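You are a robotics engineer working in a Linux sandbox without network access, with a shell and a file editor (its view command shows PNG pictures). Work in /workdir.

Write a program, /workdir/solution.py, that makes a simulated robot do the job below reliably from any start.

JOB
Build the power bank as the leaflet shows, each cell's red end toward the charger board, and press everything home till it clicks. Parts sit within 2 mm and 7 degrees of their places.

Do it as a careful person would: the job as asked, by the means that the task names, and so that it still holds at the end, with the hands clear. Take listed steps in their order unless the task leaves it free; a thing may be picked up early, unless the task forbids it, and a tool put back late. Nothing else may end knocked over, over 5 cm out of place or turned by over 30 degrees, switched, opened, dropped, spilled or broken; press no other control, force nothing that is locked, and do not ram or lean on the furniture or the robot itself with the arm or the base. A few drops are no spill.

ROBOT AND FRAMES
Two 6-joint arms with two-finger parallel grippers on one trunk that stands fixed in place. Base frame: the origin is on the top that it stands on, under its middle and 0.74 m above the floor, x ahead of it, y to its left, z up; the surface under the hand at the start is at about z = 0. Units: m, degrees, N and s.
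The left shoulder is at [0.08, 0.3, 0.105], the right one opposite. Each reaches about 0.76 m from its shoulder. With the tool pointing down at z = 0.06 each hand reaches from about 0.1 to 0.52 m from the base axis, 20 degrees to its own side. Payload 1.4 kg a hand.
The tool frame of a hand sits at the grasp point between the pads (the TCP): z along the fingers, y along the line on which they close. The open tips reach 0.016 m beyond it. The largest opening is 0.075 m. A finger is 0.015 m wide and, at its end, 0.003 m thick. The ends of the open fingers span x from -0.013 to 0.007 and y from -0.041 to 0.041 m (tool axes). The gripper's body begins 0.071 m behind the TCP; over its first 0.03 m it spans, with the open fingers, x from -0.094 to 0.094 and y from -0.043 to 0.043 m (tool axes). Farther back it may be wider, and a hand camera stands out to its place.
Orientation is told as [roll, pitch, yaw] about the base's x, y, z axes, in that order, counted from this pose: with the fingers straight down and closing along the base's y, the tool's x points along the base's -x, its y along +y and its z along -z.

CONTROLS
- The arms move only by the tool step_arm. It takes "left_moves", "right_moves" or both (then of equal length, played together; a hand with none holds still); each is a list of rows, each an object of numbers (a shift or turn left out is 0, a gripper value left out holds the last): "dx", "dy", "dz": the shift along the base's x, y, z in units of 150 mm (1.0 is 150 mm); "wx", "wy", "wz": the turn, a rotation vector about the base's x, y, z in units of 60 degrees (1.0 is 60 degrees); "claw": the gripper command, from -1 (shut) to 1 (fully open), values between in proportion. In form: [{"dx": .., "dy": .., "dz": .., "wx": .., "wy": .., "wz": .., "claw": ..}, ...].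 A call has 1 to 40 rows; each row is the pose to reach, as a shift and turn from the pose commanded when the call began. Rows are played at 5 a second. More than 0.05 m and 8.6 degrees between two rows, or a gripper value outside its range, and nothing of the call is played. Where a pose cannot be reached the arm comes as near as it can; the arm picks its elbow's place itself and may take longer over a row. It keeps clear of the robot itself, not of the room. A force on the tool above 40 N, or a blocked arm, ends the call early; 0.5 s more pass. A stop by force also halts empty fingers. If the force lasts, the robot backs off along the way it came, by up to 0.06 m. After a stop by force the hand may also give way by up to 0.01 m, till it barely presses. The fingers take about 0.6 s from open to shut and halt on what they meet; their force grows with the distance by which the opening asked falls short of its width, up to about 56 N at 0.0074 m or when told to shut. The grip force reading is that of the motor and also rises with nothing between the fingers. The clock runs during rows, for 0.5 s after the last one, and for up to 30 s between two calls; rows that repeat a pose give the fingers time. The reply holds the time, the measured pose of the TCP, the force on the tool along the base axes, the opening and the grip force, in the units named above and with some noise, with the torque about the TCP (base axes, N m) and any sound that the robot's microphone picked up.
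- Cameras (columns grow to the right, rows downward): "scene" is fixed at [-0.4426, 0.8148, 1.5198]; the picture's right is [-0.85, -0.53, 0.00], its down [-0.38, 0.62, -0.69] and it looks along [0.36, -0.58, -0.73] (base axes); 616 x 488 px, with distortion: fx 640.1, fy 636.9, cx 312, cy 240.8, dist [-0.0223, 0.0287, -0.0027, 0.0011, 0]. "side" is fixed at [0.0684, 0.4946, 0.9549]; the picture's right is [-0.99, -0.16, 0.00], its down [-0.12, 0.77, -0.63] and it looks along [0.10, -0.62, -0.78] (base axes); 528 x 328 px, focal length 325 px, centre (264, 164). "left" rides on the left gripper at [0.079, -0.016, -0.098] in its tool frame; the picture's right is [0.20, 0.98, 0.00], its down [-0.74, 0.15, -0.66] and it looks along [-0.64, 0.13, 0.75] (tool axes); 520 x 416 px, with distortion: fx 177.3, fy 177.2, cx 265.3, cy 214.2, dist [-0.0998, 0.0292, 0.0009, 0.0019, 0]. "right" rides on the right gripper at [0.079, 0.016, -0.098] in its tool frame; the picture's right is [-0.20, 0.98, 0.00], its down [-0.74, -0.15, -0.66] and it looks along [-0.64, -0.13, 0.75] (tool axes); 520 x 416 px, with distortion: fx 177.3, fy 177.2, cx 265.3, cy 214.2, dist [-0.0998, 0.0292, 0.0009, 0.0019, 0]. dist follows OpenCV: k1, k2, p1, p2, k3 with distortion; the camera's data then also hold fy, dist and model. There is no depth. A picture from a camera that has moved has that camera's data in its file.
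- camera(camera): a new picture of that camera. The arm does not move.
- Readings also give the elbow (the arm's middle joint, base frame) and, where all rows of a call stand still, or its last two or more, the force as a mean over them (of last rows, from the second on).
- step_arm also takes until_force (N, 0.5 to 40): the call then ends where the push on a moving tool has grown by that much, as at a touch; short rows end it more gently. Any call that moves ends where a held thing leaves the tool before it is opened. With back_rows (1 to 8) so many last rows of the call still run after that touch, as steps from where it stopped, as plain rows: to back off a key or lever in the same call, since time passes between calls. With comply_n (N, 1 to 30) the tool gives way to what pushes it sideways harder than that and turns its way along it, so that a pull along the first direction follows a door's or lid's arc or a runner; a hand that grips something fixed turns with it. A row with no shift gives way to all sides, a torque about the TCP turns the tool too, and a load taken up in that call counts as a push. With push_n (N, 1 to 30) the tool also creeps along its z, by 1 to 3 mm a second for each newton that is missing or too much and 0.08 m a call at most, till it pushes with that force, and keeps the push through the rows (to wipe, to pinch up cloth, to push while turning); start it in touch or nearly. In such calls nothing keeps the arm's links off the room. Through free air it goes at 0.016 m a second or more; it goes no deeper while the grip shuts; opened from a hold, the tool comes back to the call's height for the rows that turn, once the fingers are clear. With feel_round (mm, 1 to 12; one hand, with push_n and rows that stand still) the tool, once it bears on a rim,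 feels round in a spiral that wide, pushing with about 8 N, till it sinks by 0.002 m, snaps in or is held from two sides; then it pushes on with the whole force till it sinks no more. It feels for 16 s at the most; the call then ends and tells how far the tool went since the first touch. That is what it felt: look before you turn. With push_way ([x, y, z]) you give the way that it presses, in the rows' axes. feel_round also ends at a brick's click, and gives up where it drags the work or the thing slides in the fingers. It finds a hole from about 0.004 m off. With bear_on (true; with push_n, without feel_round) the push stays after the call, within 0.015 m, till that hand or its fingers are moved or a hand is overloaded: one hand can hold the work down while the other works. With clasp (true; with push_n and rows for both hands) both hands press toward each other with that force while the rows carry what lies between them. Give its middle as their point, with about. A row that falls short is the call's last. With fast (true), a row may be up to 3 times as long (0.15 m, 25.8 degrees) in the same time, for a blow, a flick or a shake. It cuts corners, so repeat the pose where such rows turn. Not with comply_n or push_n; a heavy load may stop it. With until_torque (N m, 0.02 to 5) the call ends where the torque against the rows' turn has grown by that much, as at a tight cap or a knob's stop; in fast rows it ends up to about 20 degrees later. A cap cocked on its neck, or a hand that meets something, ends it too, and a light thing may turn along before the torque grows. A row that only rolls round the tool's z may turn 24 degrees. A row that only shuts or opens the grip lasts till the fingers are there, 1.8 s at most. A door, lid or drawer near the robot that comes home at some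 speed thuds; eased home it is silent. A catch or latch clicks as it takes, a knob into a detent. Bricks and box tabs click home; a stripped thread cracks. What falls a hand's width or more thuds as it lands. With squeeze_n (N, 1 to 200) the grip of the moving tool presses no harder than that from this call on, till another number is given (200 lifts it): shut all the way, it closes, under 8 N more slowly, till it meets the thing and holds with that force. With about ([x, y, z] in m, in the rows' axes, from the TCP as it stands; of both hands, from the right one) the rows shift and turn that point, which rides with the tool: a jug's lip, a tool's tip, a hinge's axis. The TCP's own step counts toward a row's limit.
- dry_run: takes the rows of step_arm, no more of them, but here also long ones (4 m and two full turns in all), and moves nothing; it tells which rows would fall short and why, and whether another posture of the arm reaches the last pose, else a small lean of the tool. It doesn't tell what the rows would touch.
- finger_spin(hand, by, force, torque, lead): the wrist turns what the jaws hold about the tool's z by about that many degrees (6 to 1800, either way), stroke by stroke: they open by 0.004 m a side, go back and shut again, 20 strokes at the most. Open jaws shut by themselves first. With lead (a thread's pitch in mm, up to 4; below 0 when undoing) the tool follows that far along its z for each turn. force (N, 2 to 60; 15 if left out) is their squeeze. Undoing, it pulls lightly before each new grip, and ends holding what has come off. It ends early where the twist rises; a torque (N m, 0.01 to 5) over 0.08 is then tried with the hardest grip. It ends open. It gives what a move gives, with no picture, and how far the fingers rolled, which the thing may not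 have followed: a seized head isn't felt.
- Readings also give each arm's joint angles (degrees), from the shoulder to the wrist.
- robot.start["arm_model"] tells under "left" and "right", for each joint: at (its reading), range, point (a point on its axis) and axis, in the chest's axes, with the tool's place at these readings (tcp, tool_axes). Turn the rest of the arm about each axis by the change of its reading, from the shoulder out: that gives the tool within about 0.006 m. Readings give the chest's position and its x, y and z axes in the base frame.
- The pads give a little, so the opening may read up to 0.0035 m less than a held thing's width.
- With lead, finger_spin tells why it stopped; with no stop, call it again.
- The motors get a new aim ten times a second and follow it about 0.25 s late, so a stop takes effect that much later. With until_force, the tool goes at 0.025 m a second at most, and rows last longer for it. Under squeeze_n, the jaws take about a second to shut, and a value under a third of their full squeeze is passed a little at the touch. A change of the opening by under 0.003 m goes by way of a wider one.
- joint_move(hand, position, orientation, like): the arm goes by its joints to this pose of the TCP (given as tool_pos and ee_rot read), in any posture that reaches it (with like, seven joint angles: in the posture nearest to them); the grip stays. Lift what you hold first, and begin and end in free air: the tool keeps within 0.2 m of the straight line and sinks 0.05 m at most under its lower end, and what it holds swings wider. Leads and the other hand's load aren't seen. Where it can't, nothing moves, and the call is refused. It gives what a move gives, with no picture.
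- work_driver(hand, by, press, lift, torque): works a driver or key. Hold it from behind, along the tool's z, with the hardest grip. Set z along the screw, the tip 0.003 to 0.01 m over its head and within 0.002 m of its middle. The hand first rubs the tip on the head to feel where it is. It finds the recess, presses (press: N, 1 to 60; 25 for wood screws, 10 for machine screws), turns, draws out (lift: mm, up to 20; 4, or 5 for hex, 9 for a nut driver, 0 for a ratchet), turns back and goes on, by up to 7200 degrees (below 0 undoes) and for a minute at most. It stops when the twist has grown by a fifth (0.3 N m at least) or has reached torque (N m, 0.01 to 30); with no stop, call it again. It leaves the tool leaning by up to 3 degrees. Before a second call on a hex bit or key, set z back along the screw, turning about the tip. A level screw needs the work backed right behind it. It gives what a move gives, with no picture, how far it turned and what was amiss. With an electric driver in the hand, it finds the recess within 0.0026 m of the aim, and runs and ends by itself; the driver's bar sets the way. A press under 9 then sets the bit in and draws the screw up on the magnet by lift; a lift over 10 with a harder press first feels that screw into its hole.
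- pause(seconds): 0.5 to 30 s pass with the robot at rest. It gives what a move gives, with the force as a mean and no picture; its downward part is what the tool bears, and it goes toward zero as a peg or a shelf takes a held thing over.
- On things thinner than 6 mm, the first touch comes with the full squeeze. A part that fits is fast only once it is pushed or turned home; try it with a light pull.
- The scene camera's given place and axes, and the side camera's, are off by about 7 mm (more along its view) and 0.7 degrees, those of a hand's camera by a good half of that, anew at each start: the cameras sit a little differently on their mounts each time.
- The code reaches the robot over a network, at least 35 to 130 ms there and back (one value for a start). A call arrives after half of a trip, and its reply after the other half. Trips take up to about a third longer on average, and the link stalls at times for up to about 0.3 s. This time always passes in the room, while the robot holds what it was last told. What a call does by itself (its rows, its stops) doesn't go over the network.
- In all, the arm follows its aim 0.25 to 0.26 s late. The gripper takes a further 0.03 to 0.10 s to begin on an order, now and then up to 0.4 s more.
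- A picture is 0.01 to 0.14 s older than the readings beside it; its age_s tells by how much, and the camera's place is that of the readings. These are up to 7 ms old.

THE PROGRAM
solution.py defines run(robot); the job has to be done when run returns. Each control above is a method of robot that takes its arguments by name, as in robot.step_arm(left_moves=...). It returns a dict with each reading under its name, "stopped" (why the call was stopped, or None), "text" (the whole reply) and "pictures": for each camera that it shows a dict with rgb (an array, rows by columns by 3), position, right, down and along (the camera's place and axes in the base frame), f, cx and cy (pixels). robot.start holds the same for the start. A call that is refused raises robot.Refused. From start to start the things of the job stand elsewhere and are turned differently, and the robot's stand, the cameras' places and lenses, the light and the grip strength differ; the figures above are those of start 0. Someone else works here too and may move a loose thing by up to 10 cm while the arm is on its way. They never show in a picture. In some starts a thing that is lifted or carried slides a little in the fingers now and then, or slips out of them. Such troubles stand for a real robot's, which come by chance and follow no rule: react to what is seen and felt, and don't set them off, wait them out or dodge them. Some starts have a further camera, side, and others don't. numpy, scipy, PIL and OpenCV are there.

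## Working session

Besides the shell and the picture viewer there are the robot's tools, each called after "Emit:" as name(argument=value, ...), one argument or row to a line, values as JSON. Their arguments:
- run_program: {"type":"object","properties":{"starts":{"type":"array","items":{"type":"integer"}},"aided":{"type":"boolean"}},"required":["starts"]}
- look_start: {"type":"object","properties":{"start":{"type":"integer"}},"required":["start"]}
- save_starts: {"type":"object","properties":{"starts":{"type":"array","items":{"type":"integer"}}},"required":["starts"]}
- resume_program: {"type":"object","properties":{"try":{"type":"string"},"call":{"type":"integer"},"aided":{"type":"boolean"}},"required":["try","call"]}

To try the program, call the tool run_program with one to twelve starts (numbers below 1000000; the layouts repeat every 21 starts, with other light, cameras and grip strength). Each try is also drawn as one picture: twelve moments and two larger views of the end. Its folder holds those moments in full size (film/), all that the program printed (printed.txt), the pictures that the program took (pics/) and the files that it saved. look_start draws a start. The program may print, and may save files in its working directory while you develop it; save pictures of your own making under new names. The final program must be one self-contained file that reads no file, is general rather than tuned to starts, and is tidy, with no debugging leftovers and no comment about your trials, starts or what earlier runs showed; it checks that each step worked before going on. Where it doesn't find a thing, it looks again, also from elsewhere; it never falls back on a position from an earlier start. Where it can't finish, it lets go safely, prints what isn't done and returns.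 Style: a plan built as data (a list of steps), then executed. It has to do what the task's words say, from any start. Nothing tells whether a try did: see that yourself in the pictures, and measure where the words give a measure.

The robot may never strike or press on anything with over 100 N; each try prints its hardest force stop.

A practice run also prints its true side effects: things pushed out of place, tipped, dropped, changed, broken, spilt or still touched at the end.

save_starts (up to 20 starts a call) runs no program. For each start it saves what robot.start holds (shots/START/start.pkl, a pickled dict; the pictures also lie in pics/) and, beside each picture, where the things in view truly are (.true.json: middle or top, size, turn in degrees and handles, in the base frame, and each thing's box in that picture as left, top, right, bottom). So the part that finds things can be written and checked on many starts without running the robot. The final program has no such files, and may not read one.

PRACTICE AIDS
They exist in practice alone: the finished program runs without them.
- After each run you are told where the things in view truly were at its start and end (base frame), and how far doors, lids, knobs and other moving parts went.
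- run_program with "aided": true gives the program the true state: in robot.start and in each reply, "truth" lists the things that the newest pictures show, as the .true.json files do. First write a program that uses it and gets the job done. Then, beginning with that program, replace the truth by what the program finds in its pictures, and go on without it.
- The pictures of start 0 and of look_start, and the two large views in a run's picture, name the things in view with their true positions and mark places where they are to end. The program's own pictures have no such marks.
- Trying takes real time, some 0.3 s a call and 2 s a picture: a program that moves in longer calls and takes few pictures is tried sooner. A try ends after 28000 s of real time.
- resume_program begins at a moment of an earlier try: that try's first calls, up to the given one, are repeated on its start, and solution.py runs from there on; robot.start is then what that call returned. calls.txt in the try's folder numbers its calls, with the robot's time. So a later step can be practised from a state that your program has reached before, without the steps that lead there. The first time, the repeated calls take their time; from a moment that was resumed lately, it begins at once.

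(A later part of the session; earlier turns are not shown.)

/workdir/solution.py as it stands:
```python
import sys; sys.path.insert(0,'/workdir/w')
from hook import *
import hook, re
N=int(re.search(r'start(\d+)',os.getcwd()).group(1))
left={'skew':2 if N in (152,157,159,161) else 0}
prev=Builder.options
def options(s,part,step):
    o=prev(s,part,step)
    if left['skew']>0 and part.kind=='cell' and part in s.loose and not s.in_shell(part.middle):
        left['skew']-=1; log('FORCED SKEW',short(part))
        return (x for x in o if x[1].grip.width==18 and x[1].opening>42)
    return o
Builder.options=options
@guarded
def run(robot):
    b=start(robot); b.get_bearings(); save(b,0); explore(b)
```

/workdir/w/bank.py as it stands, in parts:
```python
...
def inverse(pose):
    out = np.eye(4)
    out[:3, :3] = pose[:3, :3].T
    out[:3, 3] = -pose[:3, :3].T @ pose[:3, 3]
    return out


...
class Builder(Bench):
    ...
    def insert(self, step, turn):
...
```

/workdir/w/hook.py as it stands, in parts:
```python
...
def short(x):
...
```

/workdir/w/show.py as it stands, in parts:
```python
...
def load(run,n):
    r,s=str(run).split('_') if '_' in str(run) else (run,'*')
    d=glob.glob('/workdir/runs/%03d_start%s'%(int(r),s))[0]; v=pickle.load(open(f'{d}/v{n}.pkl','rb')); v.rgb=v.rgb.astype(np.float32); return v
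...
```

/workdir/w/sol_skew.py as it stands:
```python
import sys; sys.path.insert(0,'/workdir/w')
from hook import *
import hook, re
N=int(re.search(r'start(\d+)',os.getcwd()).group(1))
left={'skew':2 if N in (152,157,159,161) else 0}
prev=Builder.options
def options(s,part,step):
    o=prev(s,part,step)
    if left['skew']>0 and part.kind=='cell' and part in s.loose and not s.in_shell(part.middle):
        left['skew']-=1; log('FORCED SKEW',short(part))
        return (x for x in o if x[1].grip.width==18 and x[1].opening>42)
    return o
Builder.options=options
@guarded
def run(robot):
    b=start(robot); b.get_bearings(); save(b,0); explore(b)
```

```bash
cd /workdir/w; cat show.py | head -50; python - <<'EOF'
import pickle,sys
sys.path.insert(0,'.')
from hook import *
for n in (200,202,219):
    v=pickle.load(open(f'../runs/052_start161/v{n}.pkl','rb')) if os.path.exists(f'../runs/052_start161/v{n}.pkl') else None
    if v is None: print('none',n); continue
    for k,f in v.fits:
        if k=='display': print(n,short(inverse(v.hand)@f.pose),'%.2f %.2f'%(f.support,f.seen))
EOF
ls ../runs/052_start161/pics | tail -5; grep -n "pick_up display" ../runs/052_start161/log.txt | cut -c1-200; grep -n "fit_mount" ../runs/052_start161/log.txt | cut -c1-200
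```

```text
from dev import *
import glob
def load(run,n):
    r,s=str(run).split('_') if '_' in str(run) else (run,'*')
    d=glob.glob('/workdir/runs/%03d_start%s'%(int(r),s))[0]; v=pickle.load(open(f'{d}/v{n}.pkl','rb')); v.rgb=v.rgb.astype(np.float32); return v
def crop(v,box,size,items=(),gam=.7):
    im=(255*(np.clip(v.rgb,0,255)/255)**gam).astype(np.uint8); x0,y0,x1,y1=box; sc=size/(x1-x0)
    o=cv2.resize(im[y0:y1,x0:x1],None,fx=sc,fy=sc,interpolation=cv2.INTER_CUBIC)
    for shape,pose in items:
        e=v.edges(shape,pose)[0]
        if len(e):
            for p in v.traced(e,pose)[0]: cv2.circle(o,(int(((p[0]-x0+.5)*sc-.5)*16),int(((p[1]-y0+.5)*sc-.5)*16)),12,(255,0,255),-1,cv2.LINE_AA,4)
    return o
def around_point(v,p,half=60):
    u=np.clip(v.pixels(np.array(p,float)),(half,half*3//4),(520-half,416-half*3//4)).astype(int); return (u[0]-half,u[1]-half*3//4,u[0]+half,u[1]+half*3//4)
if __name__=='__main__':
    # show.py run_start n1,n2 [x0,y0,x1,y1 | @x,y,z,half] [raw|both]
    run=sys.argv[1]; ns=sys.argv[2].split(','); spec=sys.argv[3] if len(sys.argv)>3 else '110,40,410,260'; ims=[];lab=[]
    both=len(sys.argv)>4 and sys.argv[4]=='both'; raw=len(sys.argv)>4 and sys.argv[4]=='raw'
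    for n in ns:
        v=load(run,n); last={}
        if spec[0]=='@': q=list(map(float,spec[1:].split(','))); box=around_point(v,q[:3],int(q[3]))
        else: box=tuple(map(int,spec.split(',')))
        for k,f in v.fits:
            if k not in last or f.support>=last[k].support-.1: last[k]=f
        size=600 if len(ns)*(1+both)<=4 else 420
        if both or raw: ims.append(crop(v,box,size)); lab.append(n)
        if not raw: ims.append(crop(v,box,size,[(SHAPES[k],f.pose) for k,f in last.items() if f.support>.3])); lab.append(n)
    sheet(ims,min(len(ims),2 if size==600 else 3),'/workdir/w/a.png',labels=lab)
none 200
none 202
none 219
260_right.png
263_right.json
263_right.png
275_right.json
275_right.png
159:[195 225s]  pick_up display@P(151.1,-346.2,0.7 h165.7 t0.1) Pick(P(1.0,0.4,9.2 h-68.0 t20.0) y90 w14 o32 ())  -> None 
1:[12 10s]  fit_mount (v3 v6 v9 v12)  -> None [ 2.87  1.68  1.04 -0.17 -0.15 -0.03]
4:[45 37s]  fit_mount [15]  -> None [ 2.74  1.76  1.1  -0.14 -0.1  -0.  ]
```

```bash
cd /workdir/w; ls ../runs/052_start161/pics/*.png | tail -16 | xargs -n1 basename | tr '\n' ' '; python - <<'EOF'
import glob,cv2,numpy as np
fs=sorted(glob.glob('/workdir/runs/052_start161/pics/*right.png'))
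sel=[fs[i] for i in (-12,-11,-10,-6,-5,-1)]
ims=[cv2.resize((255*(cv2.imread(f)[170:260,205:325]/255)**.7).astype(np.uint8),None,fx=3.5,fy=3.5,interpolation=cv2.INTER_CUBIC) for f in sel]
cv2.imwrite('a.png',np.vstack([np.hstack(ims[:3]),np.hstack(ims[3:])]))
EOF
```

```text
178_right.png 191_right.png 195_right.png 198_right.png 221_right.png 230_right.png 232_right.png 234_right.png 236_right.png 239_right.png 251_right.png 254_right.png 256_right.png 260_right.png 263_right.png 275_right.png 
```

View /workdir/w/a.png

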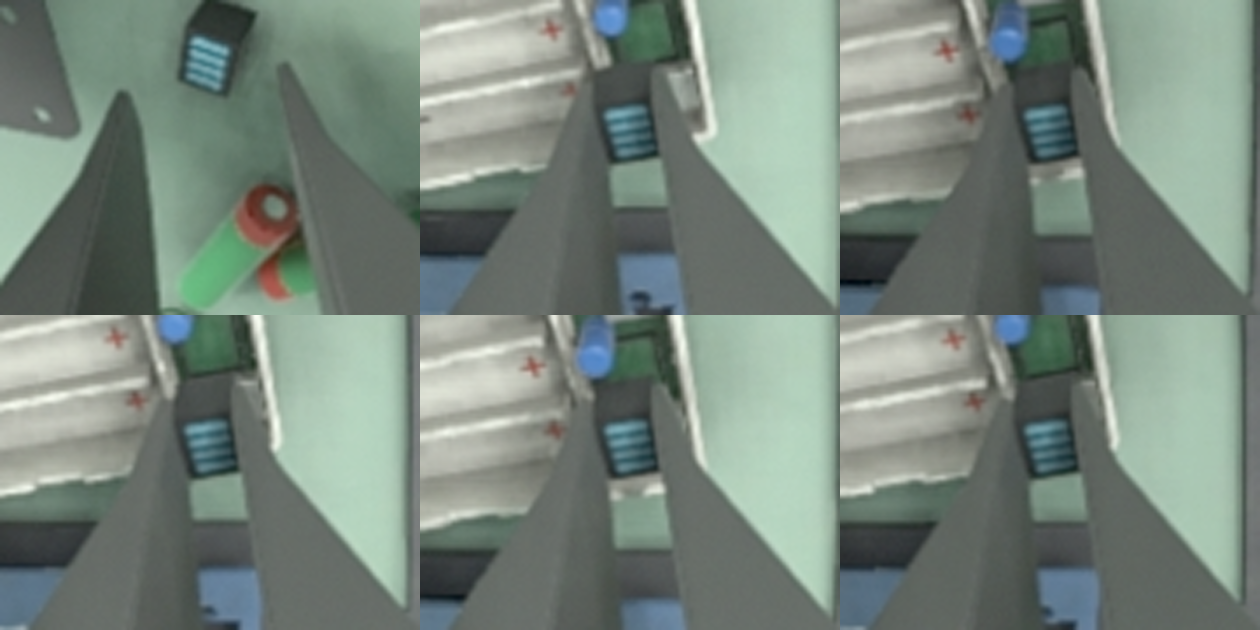

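```bash
cd /workdir; sed -i 's/(152,157,159,161)/(164,169,171,173)/' w/sol_skew.py; cp w/sol_skew.py solution.py
```

```text
(no output)
```

Emit:
run_program(
  starts=[164,165,166,167,168,169,170,171,172,173,174,175],
  aided=true,
)

```text
start 164: the program ran to its end; ended at 1318 s after 878 calls; force stops 0; side effects: none; picture: runs/053_start164/film.png
truly, at the start (base frame, m): white bank shell middle [0.266, -0.328, 0.012], turned -82.0 degrees; red contact strip middle [0.337, -0.143, 0.014], turned -4.0 degrees; yellow contact strip middle [0.383, -0.147, 0.014], turned -4.0 degrees; black contact strip middle [0.429, -0.15, 0.014], turned -4.0 degrees; charger board middle [0.253, -0.112, 0.018], turned -94.0 degrees; level display middle [0.301, -0.041, 0.008], turned 9.0 degrees; blue button cap middle [0.428, -0.031, 0.008], turned -155.0 degrees; round green cell middle [0.477, -0.489, 0.012], turned -128.0 degrees; round green cell middle [0.147, -0.424, 0.009], turned -89.0 degrees; round green cell middle [0.39, -0.476, 0.016], turned -33.0 degrees; round green cell middle [0.169, -0.34, 0.009], turned -142.0 degrees; round green cell middle [0.493, -0.59, 0.009], turned 94.0 degrees; round green cell middle [0.133, -0.519, 0.009], turned -65.0 degrees; orange cell strap middle [0.307, -0.644, 0.013], turned -92.0 degrees; orange cell strap middle [0.407, -0.647, 0.013], turned -92.0 degrees; blue bank lid middle [0.392, -0.332, 0.019], turned -98.0 degrees
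truly, at the end (base frame, m): white bank shell middle [0.262, -0.323, 0.012], turned -82.0 degrees; red contact strip middle [0.254, -0.268, 0.012], turned -82.0 degrees; yellow contact strip middle [0.264, -0.337, 0.012], turned -82.0 degrees; charger board middle [0.252, -0.25, 0.013], turned -82.0 degrees; level display middle [0.255, -0.25, 0.017], turned -82.0 degrees; blue button cap middle [0.241, -0.257, 0.02], turned -170.0 degrees; round green cell middle [0.281, -0.299, 0.013], turned -82.0 degrees; round green cell middle [0.259, -0.302, 0.013], turned -82.0 degrees; round green cell middle [0.237, -0.305, 0.013], turned -82.0 degrees; round green cell middle [0.269, -0.372, 0.013], turned -82.0 degrees; round green cell middle [0.291, -0.368, 0.013], turned -82.0 degrees; round green cell middle [0.248, -0.375, 0.013], turned -82.0 degrees; orange cell strap middle [0.269, -0.372, 0.021], turned -82.0 degrees; orange cell strap middle [0.259, -0.302, 0.021], turned -81.0 degrees; blue bank lid middle [0.262, -0.323, 0.024], turned -82.0 degrees; teal back cover middle [0.42, 0.24, 0.018], turned -90.0 degrees
button cap: the cap has moved
middle cell of the first row: stopped in row 35 (right hand): the held thing left the tool; the commanded pose is now the measured one
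calls 878 sim 1318 real 2152 cpu 118

start 165: the program ran to its end; ended at 1218 s after 877 calls; force stops 0; side effects: none; picture: runs/053_start165/film.png
truly, at the start (base frame, m): white bank shell middle [0.281, -0.307, 0.012], turned -105.0 degrees; red contact strip middle [0.352, -0.098, 0.014], turned -1.0 degrees; yellow contact strip middle [0.398, -0.099, 0.014], turned -1.0 degrees; black contact strip middle [0.444, -0.1, 0.014], turned -1.0 degrees; charger board middle [0.266, -0.071, 0.018], turned -91.0 degrees; level display middle [0.155, -0.14, 0.008], turned -140.0 degrees; blue button cap middle [0.496, -0.161, 0.008], turned 101.0 degrees; round green cell middle [0.258, -0.48, 0.015], turned 12.0 degrees; round green cell middle [0.151, -0.362, 0.009], turned 167.0 degrees; round green cell middle [0.135, -0.59, 0.009], turned 119.0 degrees; round green cell middle [0.335, -0.617, 0.009], turned 176.0 degrees; round green cell middle [0.448, -0.561, 0.014], turned -81.0 degrees; round green cell middle [0.146, -0.431, 0.009], turned 13.0 degrees; orange cell strap middle [0.264, -0.639, 0.013], turned -112.0 degrees; orange cell strap middle [0.357, -0.676, 0.013], turned -112.0 degrees; blue bank lid middle [0.408, -0.311, 0.019], turned -100.0 degrees
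truly, at the end (base frame, m): white bank shell middle [0.281, -0.3, 0.012], turned -104.0 degrees; red contact strip middle [0.295, -0.246, 0.012], turned -104.0 degrees; yellow contact strip middle [0.277, -0.313, 0.012], turned -105.0 degrees; black contact strip middle [0.26, -0.381, 0.012], turned -104.0 degrees; charger board middle [0.299, -0.228, 0.013], turned -105.0 degrees; level display middle [0.302, -0.229, 0.017], turned 75.0 degrees; blue button cap middle [0.287, -0.231, 0.02], turned 111.0 degrees; round green cell middle [0.247, -0.341, 0.013], turned -104.0 degrees; round green cell middle [0.108, -0.332, 0.009], turned 168.0 degrees; round green cell middle [0.268, -0.347, 0.013], turned -104.0 degrees; round green cell middle [0.265, -0.274, 0.013], turned -104.0 degrees; round green cell middle [0.307, -0.285, 0.013], turned -104.0 degrees; round green cell middle [0.286, -0.279, 0.013], turned -105.0 degrees; orange cell strap middle [0.264, -0.639, 0.013], turned -112.0 degrees; orange cell strap middle [0.357, -0.676, 0.013], turned -112.0 degrees; blue bank lid middle [0.408, -0.311, 0.019], turned -100.0 degrees
left cell of the second row: no cell is to be seen within reach
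left cell of the second row: no cell is to be seen within reach
left cell of the second row: no cell is to be seen within reach
calls 877 sim 1218 real 2520 cpu 464

start 166: the program ran to its end; ended at 1345 s after 916 calls; force stops 0; side effects: none; picture: runs/053_start166/film.png
truly, at the start (base frame, m): white bank shell middle [0.222, -0.244, 0.012], turned -88.0 degrees; red contact strip middle [0.293, -0.054, 0.014], turned -6.0 degrees; yellow contact strip middle [0.339, -0.058, 0.014], turned -6.0 degrees; black contact strip middle [0.384, -0.063, 0.014], turned -6.0 degrees; charger board middle [0.21, -0.02, 0.018], turned -96.0 degrees; level display middle [0.165, -0.368, 0.008], turned -84.0 degrees; blue button cap middle [0.126, -0.204, 0.008], turned 29.0 degrees; round green cell middle [0.059, -0.506, 0.009], turned -58.0 degrees; round green cell middle [0.283, -0.629, 0.009], turned -140.0 degrees; round green cell middle [0.386, -0.43, 0.016], turned 44.0 degrees; round green cell middle [0.422, -0.619, 0.009], turned 147.0 degrees; round green cell middle [0.125, -0.627, 0.009], turned -32.0 degrees; round green cell middle [0.427, -0.183, 0.009], turned -102.0 degrees; orange cell strap middle [0.215, -0.566, 0.013], turned -90.0 degrees; orange cell strap middle [0.315, -0.566, 0.013], turned -90.0 degrees; blue bank lid middle [0.345, -0.267, 0.019], turned -96.0 degrees
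truly, at the end (base frame, m): white bank shell middle [0.218, -0.236, 0.012], turned -88.0 degrees; red contact strip middle [0.216, -0.18, 0.012], turned -88.0 degrees; yellow contact strip middle [0.219, -0.249, 0.012], turned -88.0 degrees; black contact strip middle [0.222, -0.319, 0.012], turned -88.0 degrees; charger board middle [0.216, -0.162, 0.013], turned -88.0 degrees; level display middle [0.219, -0.162, 0.017], turned -88.0 degrees; round green cell middle [0.196, -0.215, 0.013], turned -87.0 degrees; round green cell middle [0.198, -0.285, 0.013], turned -88.0 degrees; round green cell middle [0.24, -0.214, 0.013], turned -88.0 degrees; round green cell middle [0.22, -0.285, 0.013], turned -88.0 degrees; blue bank lid middle [0.218, -0.236, 0.024], turned -88.0 degrees; teal back cover middle [0.37, 0.29, 0.018], turned -90.0 degrees; blue parts rest middle [0.37, 0.29, 0.01], turned -90.0 degrees; black parts rest middle [0.346, -0.257, 0.01], turned -96.0 degrees; phone leaflet middle [0.569, 0.29, 0.133], turned -90.0 degrees; open handset middle [0.24, 0.29, 0.014], turned -90.0 degrees
middle cell of the first row: the cell does not go in
middle cell of the first row: the cell does not go in
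middle cell of the first row: the cell does not go in
middle cell of the second row: the cell has moved
calls 916 sim 1344 real 2267 cpu 88

start 167: the program ran to its end; ended at 1447 s after 918 calls; force stops 0; side effects: none; picture: runs/053_start167/film.png
truly, at the start (base frame, m): white bank shell middle [0.211, -0.249, 0.012], turned 106.0 degrees; red contact strip middle [0.293, -0.031, 0.014], turned 1.0 degrees; yellow contact strip middle [0.339, -0.03, 0.014], turned 1.0 degrees; black contact strip middle [0.385, -0.029, 0.014], turned 1.0 degrees; charger board middle [0.207, -0.007, 0.018], turned -89.0 degrees; level display middle [0.472, -0.052, 0.008], turned 118.0 degrees; blue button cap middle [0.366, -0.342, 0.008], turned 69.0 degrees; round green cell middle [0.502, -0.497, 0.009], turned 105.0 degrees; round green cell middle [0.232, -0.431, 0.014], turned 178.0 degrees; round green cell middle [0.11, -0.501, 0.009], turned 83.0 degrees; round green cell middle [0.336, -0.593, 0.009], turned 132.0 degrees; round green cell middle [0.309, -0.306, 0.009], turned -66.0 degrees; round green cell middle [0.478, -0.302, 0.009], turned 107.0 degrees; orange cell strap middle [0.237, -0.519, 0.013], turned -92.0 degrees; orange cell strap middle [0.337, -0.522, 0.013], turned -92.0 degrees; blue bank lid middle [0.4, -0.226, 0.019], turned -92.0 degrees
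truly, at the end (base frame, m): white bank shell middle [0.221, -0.226, 0.012], turned 95.0 degrees; black contact strip middle [0.214, -0.142, 0.012], turned -85.0 degrees; charger board middle [0.227, -0.299, 0.013], turned 95.0 degrees; level display middle [0.224, -0.299, 0.017], turned 94.0 degrees; blue button cap middle [0.238, -0.293, 0.02], turned 112.0 degrees; round green cell middle [0.217, -0.177, 0.013], turned 95.0 degrees; blue bank lid middle [0.221, -0.226, 0.024], turned 95.0 degrees; teal back cover middle [0.42, 0.34, 0.018], turned -90.0 degrees; blue parts rest middle [0.42, 0.34, 0.01], turned -90.0 degrees; coin motor middle [0.42, 0.185, 0.015], turned -90.0 degrees; open handset middle [0.29, 0.34, 0.014], turned -90.0 degrees; black loudspeaker middle [0.338, 0.185, 0.013], turned -90.0 degrees; blue parts rest middle [0.34, 0.155, 0.007], turned -90.0 degrees; sim card middle [0.42, 0.123, 0.013], turned -90.0 degrees; black parts rest middle [0.284, -0.031, 0.007], turned -89.0 degrees; green port board middle [0.338, 0.125, 0.015], turned -90.0 degrees
calls 918 sim 1446 real 2324 cpu 112

start 168: the program ran to its end; ended at 3215 s after 1734 calls; force stops 0; side effects: none; picture: runs/053_start168/film.png
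truly, at the start (base frame, m): white bank shell middle [0.074, -0.51, 0.012], turned -72.0 degrees; red contact strip middle [0.348, -0.13, 0.014], turned 0.0 degrees; yellow contact strip middle [0.394, -0.13, 0.014], turned 0.0 degrees; black contact strip middle [0.44, -0.13, 0.014], turned 0.0 degrees; charger board middle [0.262, -0.105, 0.018], turned -90.0 degrees; level display middle [0.151, -0.166, 0.008], turned -163.0 degrees; blue button cap middle [0.545, -0.113, 0.008], turned -172.0 degrees; round green cell middle [0.27, -0.403, 0.009], turned 147.0 degrees; round green cell middle [0.206, -0.309, 0.009], turned 144.0 degrees; round green cell middle [0.383, -0.472, 0.014], turned 108.0 degrees; round green cell middle [0.276, -0.266, 0.009], turned -79.0 degrees; round green cell middle [0.189, -0.379, 0.009], turned 141.0 degrees; round green cell middle [0.504, -0.622, 0.009], turned 11.0 degrees; orange cell strap middle [0.2, -0.623, 0.013], turned -89.0 degrees; orange cell strap middle [0.3, -0.621, 0.013], turned -89.0 degrees; blue bank lid middle [0.394, -0.313, 0.019], turned -89.0 degrees
truly, at the end (base frame, m): white bank shell middle [0.073, -0.527, 0.012], turned -14.0 degrees; red contact strip middle [0.018, -0.514, 0.012], turned 166.0 degrees; yellow contact strip middle [0.149, -0.09, 0.002], turned -16.0 degrees; black contact strip middle [0.439, -0.13, 0.014], turned 0.0 degrees; charger board middle [0.001, -0.509, 0.013], turned -14.0 degrees; level display middle [0.002, -0.506, 0.017], turned -14.0 degrees; blue button cap middle [0.004, -0.521, 0.02], turned 14.0 degrees; round green cell middle [0.323, -0.366, 0.009], turned 63.0 degrees; round green cell middle [0.206, -0.309, 0.009], turned 144.0 degrees; round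 green cell middle [0.383, -0.472, 0.014], turned 108.0 degrees; round green cell middle [0.276, -0.266, 0.009], turned -79.0 degrees; round green cell middle [0.189, -0.379, 0.009], turned 141.0 degrees; round green cell middle [0.504, -0.622, 0.009], turned 11.0 degrees; orange cell strap middle [0.2, -0.623, 0.013], turned -89.0 degrees; orange cell strap middle [0.3, -0.621, 0.013], turned -89.0 degrees; blue bank lid middle [0.394, -0.313, 0.019], turned -89.0 degrees
yellow strip: stopped in row 11 (right hand): the held thing left the tool; the commanded pose is now the measured one
yellow strip: the grip on the yellow strip failed
yellow strip: the yellow strip cannot be turned to suit its seat
yellow strip: the yellow strip cannot be turned to suit its seat
yellow strip: the yellow strip cannot be turned to suit its seat
yellow strip: the yellow strip cannot be turned to suit its seat
yellow strip: the yellow strip cannot be turned to suit its seat
yellow strip: the yellow strip cannot be turned to suit its seat
yellow strip: the yellow strip cannot be turned to suit its seat
yellow strip: stopped in row 23 (right hand): the held thing left the tool; the commanded pose is now the measured one
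yellow strip: the yellow strip cannot be turned to suit its seat
yellow strip: stopped in row 9 (right hand): the held thing left the tool; the commanded pose is now the measured one
calls 1734 sim 3215 real 5406 cpu 794

start 169: the program ran to its end; ended at 1374 s after 931 calls; force stops 0; side effects: none; picture: runs/053_start169/film.png
truly, at the start (base frame, m): white bank shell middle [0.216, -0.326, 0.012], turned -2.0 degrees; red contact strip middle [0.348, -0.13, 0.014], turned 0.0 degrees; yellow contact strip middle [0.394, -0.13, 0.014], turned 0.0 degrees; black contact strip middle [0.44, -0.13, 0.014], turned 0.0 degrees; charger board middle [0.262, -0.105, 0.018], turned -90.0 degrees; level display middle [0.323, -0.06, 0.008], turned -97.0 degrees; blue button cap middle [0.125, -0.176, 0.008], turned 156.0 degrees; round green cell middle [0.093, -0.445, 0.009], turned 35.0 degrees; round green cell middle [0.334, -0.675, 0.009], turned 170.0 degrees; round green cell middle [0.19, -0.415, 0.009], turned -48.0 degrees; round green cell middle [0.396, -0.519, 0.014], turned 27.0 degrees; round green cell middle [0.459, -0.478, 0.014], turned 165.0 degrees; round green cell middle [0.493, -0.558, 0.009], turned -94.0 degrees; orange cell strap middle [0.313, -0.614, 0.013], turned -92.0 degrees; orange cell strap middle [0.413, -0.618, 0.013], turned -92.0 degrees; blue bank lid middle [0.405, -0.315, 0.019], turned -98.0 degrees
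truly, at the end (base frame, m): white bank shell middle [0.236, -0.301, 0.012], turned -75.0 degrees; red contact strip middle [0.221, -0.247, 0.012], turned -75.0 degrees; yellow contact strip middle [0.239, -0.314, 0.012], turned -75.0 degrees; black contact strip middle [0.258, -0.382, 0.012], turned -75.0 degrees; charger board middle [0.217, -0.23, 0.013], turned -75.0 degrees; level display middle [0.22, -0.229, 0.017], turned -75.0 degrees; blue button cap middle [0.208, -0.238, 0.02], turned 118.0 degrees; round green cell middle [0.231, -0.28, 0.013], turned -75.0 degrees; round green cell middle [0.252, -0.275, 0.013], turned -75.0 degrees; round green cell middle [0.21, -0.286, 0.013], turned -75.0 degrees; round green cell middle [0.27, -0.342, 0.013], turned -75.0 degrees; round green cell middle [0.227, -0.354, 0.013], turned -75.0 degrees; round green cell middle [0.249, -0.348, 0.013], turned -75.0 degrees; orange cell strap middle [0.231, -0.28, 0.021], turned -74.0 degrees; orange cell strap middle [0.249, -0.348, 0.021], turned -75.0 degrees; blue bank lid middle [0.236, -0.301, 0.024], turned -75.0 degrees
middle cell of the first row: there is no room to lay the cell down
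lid: stopped in row 7 (right hand): the held thing left the tool; the commanded pose is now the measured one
lid: the lid has fallen onto a seat
calls 931 sim 1374 real 2298 cpu 129

start 170: the program ran to its end; ended at 1206 s after 816 calls; force stops 0; side effects: none; picture: runs/053_start170/film.png
truly, at the start (base frame, m): white bank shell middle [0.247, -0.271, 0.012], turned -89.0 degrees; red contact strip middle [0.253, -0.044, 0.014], turned 1.0 degrees; yellow contact strip middle [0.299, -0.043, 0.014], turned 1.0 degrees; black contact strip middle [0.345, -0.043, 0.014], turned 1.0 degrees; charger board middle [0.166, -0.021, 0.018], turned -89.0 degrees; level display middle [0.415, -0.142, 0.008], turned 178.0 degrees; blue button cap middle [0.082, -0.074, 0.008], turned 166.0 degrees; round green cell middle [0.118, -0.192, 0.009], turned -61.0 degrees; round green cell middle [0.214, -0.45, 0.015], turned -151.0 degrees; round green cell middle [0.496, -0.564, 0.009], turned -113.0 degrees; round green cell middle [0.28, -0.455, 0.014], turned -91.0 degrees; round green cell middle [0.215, -0.631, 0.009], turned -155.0 degrees; round green cell middle [0.076, -0.574, 0.009], turned -35.0 degrees; orange cell strap middle [0.186, -0.57, 0.013], turned -87.0 degrees; orange cell strap middle [0.286, -0.564, 0.013], turned -87.0 degrees; blue bank lid middle [0.361, -0.284, 0.019], turned -91.0 degrees
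truly, at the end (base frame, m): white bank shell middle [0.244, -0.268, 0.012], turned -88.0 degrees; yellow contact strip middle [0.244, -0.281, 0.012], turned -88.0 degrees; black contact strip middle [0.247, -0.352, 0.012], turned -88.0 degrees; charger board middle [0.241, -0.194, 0.013], turned -88.0 degrees; level display middle [0.244, -0.194, 0.017], turned 93.0 degrees; blue button cap middle [0.23, -0.2, 0.02], turned -177.0 degrees; round green cell middle [0.243, -0.247, 0.013], turned -88.0 degrees; round green cell middle [0.267, -0.316, 0.013], turned -88.0 degrees; round green cell middle [0.223, -0.317, 0.013], turned -88.0 degrees; round green cell middle [0.265, -0.246, 0.013], turned -88.0 degrees; round green cell middle [0.221, -0.247, 0.013], turned -88.0 degrees; orange cell strap middle [0.245, -0.317, 0.021], turned -88.0 degrees; blue bank lid middle [0.244, -0.268, 0.024], turned -88.0 degrees; teal back cover middle [0.37, 0.29, 0.018], turned -90.0 degrees; blue parts rest middle [0.37, 0.29, 0.01], turned -90.0 degrees; phone leaflet middle [0.569, 0.29, 0.133], turned -90.0 degrees
display: the display does not go in
calls 816 sim 1206 real 2130 cpu 76

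start 171: the program ran to its end; ended at 1515 s after 1055 calls; force stops 0; side effects: none; picture: runs/053_start171/film.png
truly, at the start (base frame, m): white bank shell middle [0.277, -0.269, 0.012], turned -93.0 degrees; red contact strip middle [0.372, -0.088, 0.014], turned -3.0 degrees; yellow contact strip middle [0.418, -0.09, 0.014], turned -3.0 degrees; black contact strip middle [0.464, -0.092, 0.014], turned -3.0 degrees; charger board middle [0.287, -0.058, 0.018], turned -93.0 degrees; level display middle [0.171, -0.196, 0.008], turned -69.0 degrees; blue button cap middle [0.487, -0.37, 0.008], turned -4.0 degrees; round green cell middle [0.094, -0.557, 0.009], turned 144.0 degrees; round green cell middle [0.13, -0.381, 0.009], turned 90.0 degrees; round green cell middle [0.353, -0.549, 0.014], turned -155.0 degrees; round green cell middle [0.416, -0.503, 0.014], turned -7.0 degrees; round green cell middle [0.188, -0.672, 0.009], turned 12.0 degrees; round green cell middle [0.435, -0.622, 0.009], turned 137.0 degrees; orange cell strap middle [0.257, -0.611, 0.013], turned -93.0 degrees; orange cell strap middle [0.357, -0.616, 0.013], turned -93.0 degrees; blue bank lid middle [0.413, -0.32, 0.019], turned -83.0 degrees
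truly, at the end (base frame, m): white bank shell middle [0.274, -0.266, 0.012], turned -92.0 degrees; red contact strip middle [0.276, -0.21, 0.012], turned -92.0 degrees; yellow contact strip middle [0.274, -0.28, 0.012], turned -91.0 degrees; black contact strip middle [0.272, -0.35, 0.012], turned -92.0 degrees; charger board middle [0.276, -0.193, 0.013], turned -91.0 degrees; level display middle [0.279, -0.193, 0.017], turned -91.0 degrees; round green cell middle [0.294, -0.316, 0.013], turned -92.0 degrees; round green cell middle [0.275, -0.245, 0.013], turned -92.0 degrees; round green cell middle [0.253, -0.244, 0.013], turned -92.0 degrees; round green cell middle [0.297, -0.246, 0.013], turned -92.0 degrees; round green cell middle [0.25, -0.314, 0.013], turned -92.0 degrees; round green cell middle [0.272, -0.315, 0.013], turned -92.0 degrees; orange cell strap middle [0.275, -0.245, 0.021], turned -91.0 degrees; orange cell strap middle [0.272, -0.315, 0.021], turned -92.0 degrees; blue bank lid middle [0.274, -0.266, 0.024], turned -92.0 degrees; teal back cover middle [0.42, 0.24, 0.018], turned -90.0 degrees
display: the display has moved
middle cell of the first row: the grip on the cell failed
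calls 1055 sim 1515 real 2764 cpu 383

start 172: the program ran to its end; ended at 1609 s after 980 calls; force stops 0; side effects: none; picture: runs/053_start172/film.png
truly, at the start (base frame, m): white bank shell middle [0.28, -0.32, 0.012], turned -90.0 degrees; red contact strip middle [0.32, -0.115, 0.014], turned -3.0 degrees; yellow contact strip middle [0.366, -0.117, 0.014], turned -3.0 degrees; black contact strip middle [0.412, -0.12, 0.014], turned -3.0 degrees; charger board middle [0.236, -0.086, 0.018], turned -93.0 degrees; level display middle [0.145, -0.237, 0.008], turned -154.0 degrees; blue button cap middle [0.37, -0.459, 0.013], turned -122.0 degrees; round green cell middle [0.346, -0.541, 0.014], turned -59.0 degrees; round green cell middle [0.15, -0.597, 0.009], turned -33.0 degrees; round green cell middle [0.139, -0.423, 0.009], turned -158.0 degrees; round green cell middle [0.142, -0.504, 0.009], turned -101.0 degrees; round green cell middle [0.456, -0.628, 0.009], turned 88.0 degrees; round green cell middle [0.426, -0.537, 0.014], turned 130.0 degrees; orange cell strap middle [0.271, -0.62, 0.013], turned -93.0 degrees; orange cell strap middle [0.371, -0.626, 0.013], turned -93.0 degrees; blue bank lid middle [0.373, -0.343, 0.019], turned -91.0 degrees
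truly, at the end (base frame, m): white bank shell middle [0.277, -0.308, 0.012], turned -88.0 degrees; red contact strip middle [0.275, -0.252, 0.012], turned -88.0 degrees; yellow contact strip middle [0.277, -0.322, 0.012], turned -88.0 degrees; black contact strip middle [0.28, -0.392, 0.012], turned -88.0 degrees; charger board middle [0.275, -0.235, 0.013], turned -88.0 degrees; level display middle [0.278, -0.235, 0.017], turned 91.0 degrees; blue button cap middle [0.264, -0.241, 0.02], turned -22.0 degrees; round green cell middle [0.279, -0.357, 0.013], turned -88.0 degrees; round green cell middle [0.257, -0.358, 0.013], turned -88.0 degrees; round green cell middle [0.301, -0.357, 0.013], turned -88.0 degrees; orange cell strap middle [0.277, -0.287, 0.021], turned -88.0 degrees; orange cell strap middle [0.279, -0.357, 0.021], turned -89.0 degrees; blue bank lid middle [0.277, -0.308, 0.024], turned -88.0 degrees; teal back cover middle [0.42, 0.24, 0.018], turned -90.0 degrees; blue parts rest middle [0.42, 0.24, 0.01], turned -90.0 degrees; open handset middle [0.29, 0.24, 0.014], turned -90.0 degrees
calls 980 sim 1609 real 2693 cpu 283

start 173: the program ran to its end; ended at 1617 s after 1054 calls; force stops 0; side effects: none; picture: runs/053_start173/film.png
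truly, at the start (base frame, m): white bank shell middle [0.293, -0.294, 0.012], turned -91.0 degrees; red contact strip middle [0.385, -0.104, 0.014], turned 11.0 degrees; yellow contact strip middle [0.43, -0.095, 0.014], turned 11.0 degrees; black contact strip middle [0.475, -0.086, 0.014], turned 11.0 degrees; charger board middle [0.296, -0.096, 0.018], turned -79.0 degrees; level display middle [0.138, -0.313, 0.008], turned -127.0 degrees; blue button cap middle [0.483, -0.305, 0.008], turned 37.0 degrees; round green cell middle [0.192, -0.414, 0.009], turned 164.0 degrees; round green cell middle [0.383, -0.485, 0.014], turned -81.0 degrees; round green cell middle [0.095, -0.458, 0.009], turned 130.0 degrees; round green cell middle [0.179, -0.251, 0.009], turned -123.0 degrees; round green cell middle [0.27, -0.7, 0.009], turned -165.0 degrees; round green cell middle [0.479, -0.605, 0.009], turned 91.0 degrees; orange cell strap middle [0.17, -0.617, 0.013], turned -101.0 degrees; orange cell strap middle [0.268, -0.635, 0.013], turned -101.0 degrees; blue bank lid middle [0.407, -0.325, 0.019], turned -98.0 degrees
truly, at the end (base frame, m): white bank shell middle [0.291, -0.295, 0.012], turned -90.0 degrees; red contact strip middle [0.292, -0.239, 0.012], turned -90.0 degrees; yellow contact strip middle [0.291, -0.309, 0.012], turned -90.0 degrees; black contact strip middle [0.292, -0.379, 0.012], turned -90.0 degrees; charger board middle [0.292, -0.221, 0.013], turned -90.0 degrees; level display middle [0.295, -0.221, 0.017], turned -90.0 degrees; blue button cap middle [0.28, -0.227, 0.02], turned 61.0 degrees; round green cell middle [0.313, -0.274, 0.013], turned -90.0 degrees; round green cell middle [0.291, -0.274, 0.013], turned -90.0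 degrees; round green cell middle [0.269, -0.274, 0.013], turned -90.0 degrees; round green cell middle [0.291, -0.344, 0.013], turned -90.0 degrees; round green cell middle [0.269, -0.344, 0.013], turned -90.0 degrees; round green cell middle [0.313, -0.344, 0.013], turned -90.0 degrees; orange cell strap middle [0.291, -0.344, 0.021], turned -90.0 degrees; orange cell strap middle [0.291, -0.274, 0.021], turned -90.0 degrees; blue bank lid middle [0.291, -0.295, 0.024], turned -90.0 degrees
middle cell of the second row: stopped in row 9 (right hand): the held thing left the tool; the commanded pose is now the measured one
calls 1054 sim 1617 real 2686 cpu 151

start 174: the program ran to its end; ended at 1259 s after 867 calls; force stops 0; side effects: none; picture: runs/053_start174/film.png
truly, at the start (base frame, m): white bank shell middle [0.241, -0.18, 0.012], turned -157.0 degrees; red contact strip middle [0.348, -0.03, 0.014], turned 0.0 degrees; yellow contact strip middle [0.394, -0.03, 0.014], turned 0.0 degrees; black contact strip middle [0.44, -0.03, 0.014], turned 0.0 degrees; charger board middle [0.262, -0.005, 0.018], turned -90.0 degrees; level display middle [0.185, -0.275, 0.008], turned -110.0 degrees; blue button cap middle [0.168, 0.02, 0.008], turned -20.0 degrees; round green cell middle [0.23, -0.316, 0.009], turned 7.0 degrees; round green cell middle [0.265, -0.276, 0.009], turned -175.0 degrees; round green cell middle [0.378, -0.584, 0.009], turned 136.0 degrees; round green cell middle [0.287, -0.411, 0.016], turned -73.0 degrees; round green cell middle [0.4, -0.41, 0.014], turned 90.0 degrees; round green cell middle [0.5, -0.466, 0.009], turned 52.0 degrees; orange cell strap middle [0.182, -0.525, 0.013], turned -99.0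 degrees; orange cell strap middle [0.281, -0.54, 0.013], turned -99.0 degrees; blue bank lid middle [0.405, -0.207, 0.019], turned -92.0 degrees
truly, at the end (base frame, m): white bank shell middle [0.21, -0.15, 0.012], turned 150.0 degrees; red contact strip middle [0.259, -0.178, 0.012], turned -30.0 degrees; yellow contact strip middle [0.198, -0.143, 0.012], turned -29.0 degrees; black contact strip middle [0.137, -0.108, 0.012], turned -30.0 degrees; charger board middle [0.274, -0.186, 0.013], turned 150.0 degrees; level display middle [0.273, -0.189, 0.017], turned -30.0 degrees; round green cell middle [0.218, -0.179, 0.013], turned 150.0 degrees; round green cell middle [0.229, -0.16, 0.013], turned 151.0 degrees; round green cell middle [0.239, -0.141, 0.013], turned 150.0 degrees; round green cell middle [0.179, -0.107, 0.013], turned 150.0 degrees; round green cell middle [0.168, -0.126, 0.013], turned 150.0 degrees; orange cell strap middle [0.168, -0.126, 0.021], turned -29.0 degrees; orange cell strap middle [0.229, -0.16, 0.021], turned -30.0 degrees; blue bank lid middle [0.21, -0.15, 0.024], turned 150.0 degrees; teal back cover middle [0.42, 0.34, 0.018], turned -90.0 degrees; blue parts rest middle [0.42, 0.34, 0.01], turned -90.0 degrees
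charger board: stopped in row 8 (right hand): the held thing left the tool; the commanded pose is now the measured one
charger board: the board has fallen onto a seat
left cell of the second row: the cell has moved
lid: stopped in row 9 (right hand): the held thing left the tool; the commanded pose is now the measured one
lid: the lid has fallen onto a seat
calls 867 sim 1259 real 2223 cpu 92

start 175: the program ran to its end; ended at 1374 s after 900 calls; force stops 0; side effects: none; picture: runs/053_start175/film.png
truly, at the start (base frame, m): white bank shell middle [0.248, -0.208, 0.012], turned 88.0 degrees; red contact strip middle [0.385, -0.02, 0.014], turned 8.0 degrees; yellow contact strip middle [0.43, -0.013, 0.014], turned 8.0 degrees; black contact strip middle [0.476, -0.007, 0.014], turned 8.0 degrees; charger board middle [0.296, -0.007, 0.018], turned -82.0 degrees; level display middle [0.087, -0.16, 0.008], turned -175.0 degrees; blue button cap middle [0.417, -0.348, 0.004], turned -4.0 degrees; round green cell middle [0.133, -0.229, 0.009], turned 94.0 degrees; round green cell middle [0.151, -0.39, 0.009], turned -132.0 degrees; round green cell middle [0.133, -0.478, 0.009], turned -15.0 degrees; round green cell middle [0.274, -0.323, 0.009], turned -38.0 degrees; round green cell middle [0.497, -0.189, 0.009], turned 91.0 degrees; round green cell middle [0.505, -0.422, 0.009], turned 122.0 degrees; orange cell strap middle [0.313, -0.562, 0.013], turned -81.0 degrees; orange cell strap middle [0.412, -0.547, 0.013], turned -81.0 degrees; blue bank lid middle [0.397, -0.222, 0.019], turned -91.0 degrees
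truly, at the end (base frame, m): white bank shell middle [0.244, -0.206, 0.012], turned 90.0 degrees; red contact strip middle [0.243, -0.262, 0.012], turned -90.0 degrees; yellow contact strip middle [0.244, -0.192, 0.012], turned -89.0 degrees; black contact strip middle [0.244, -0.122, 0.012], turned -90.0 degrees; charger board middle [0.243, -0.279, 0.013], turned 90.0 degrees; level display middle [0.24, -0.279, 0.017], turned 90.0 degrees; blue button cap middle [0.255, -0.274, 0.02], turned -12.0 degrees; round green cell middle [0.244, -0.157, 0.013], turned 90.0 degrees; round green cell middle [0.266, -0.227, 0.013], turned 90.0 degrees; round green cell middle [0.244, -0.227, 0.013], turned 90.0 degrees; round green cell middle [0.222, -0.227, 0.013], turned 90.0 degrees; round green cell middle [0.222, -0.157, 0.013], turned 90.0 degrees; orange cell strap middle [0.244, -0.227, 0.021], turned -90.0 degrees; orange cell strap middle [0.244, -0.157, 0.021], turned -90.0 degrees; blue bank lid middle [0.244, -0.206, 0.024], turned 90.0 degrees; teal back cover middle [0.42, 0.34, 0.018], turned -90.0 degrees
button cap: the cap has moved
calls 900 sim 1374 real 2463 cpu 120
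```

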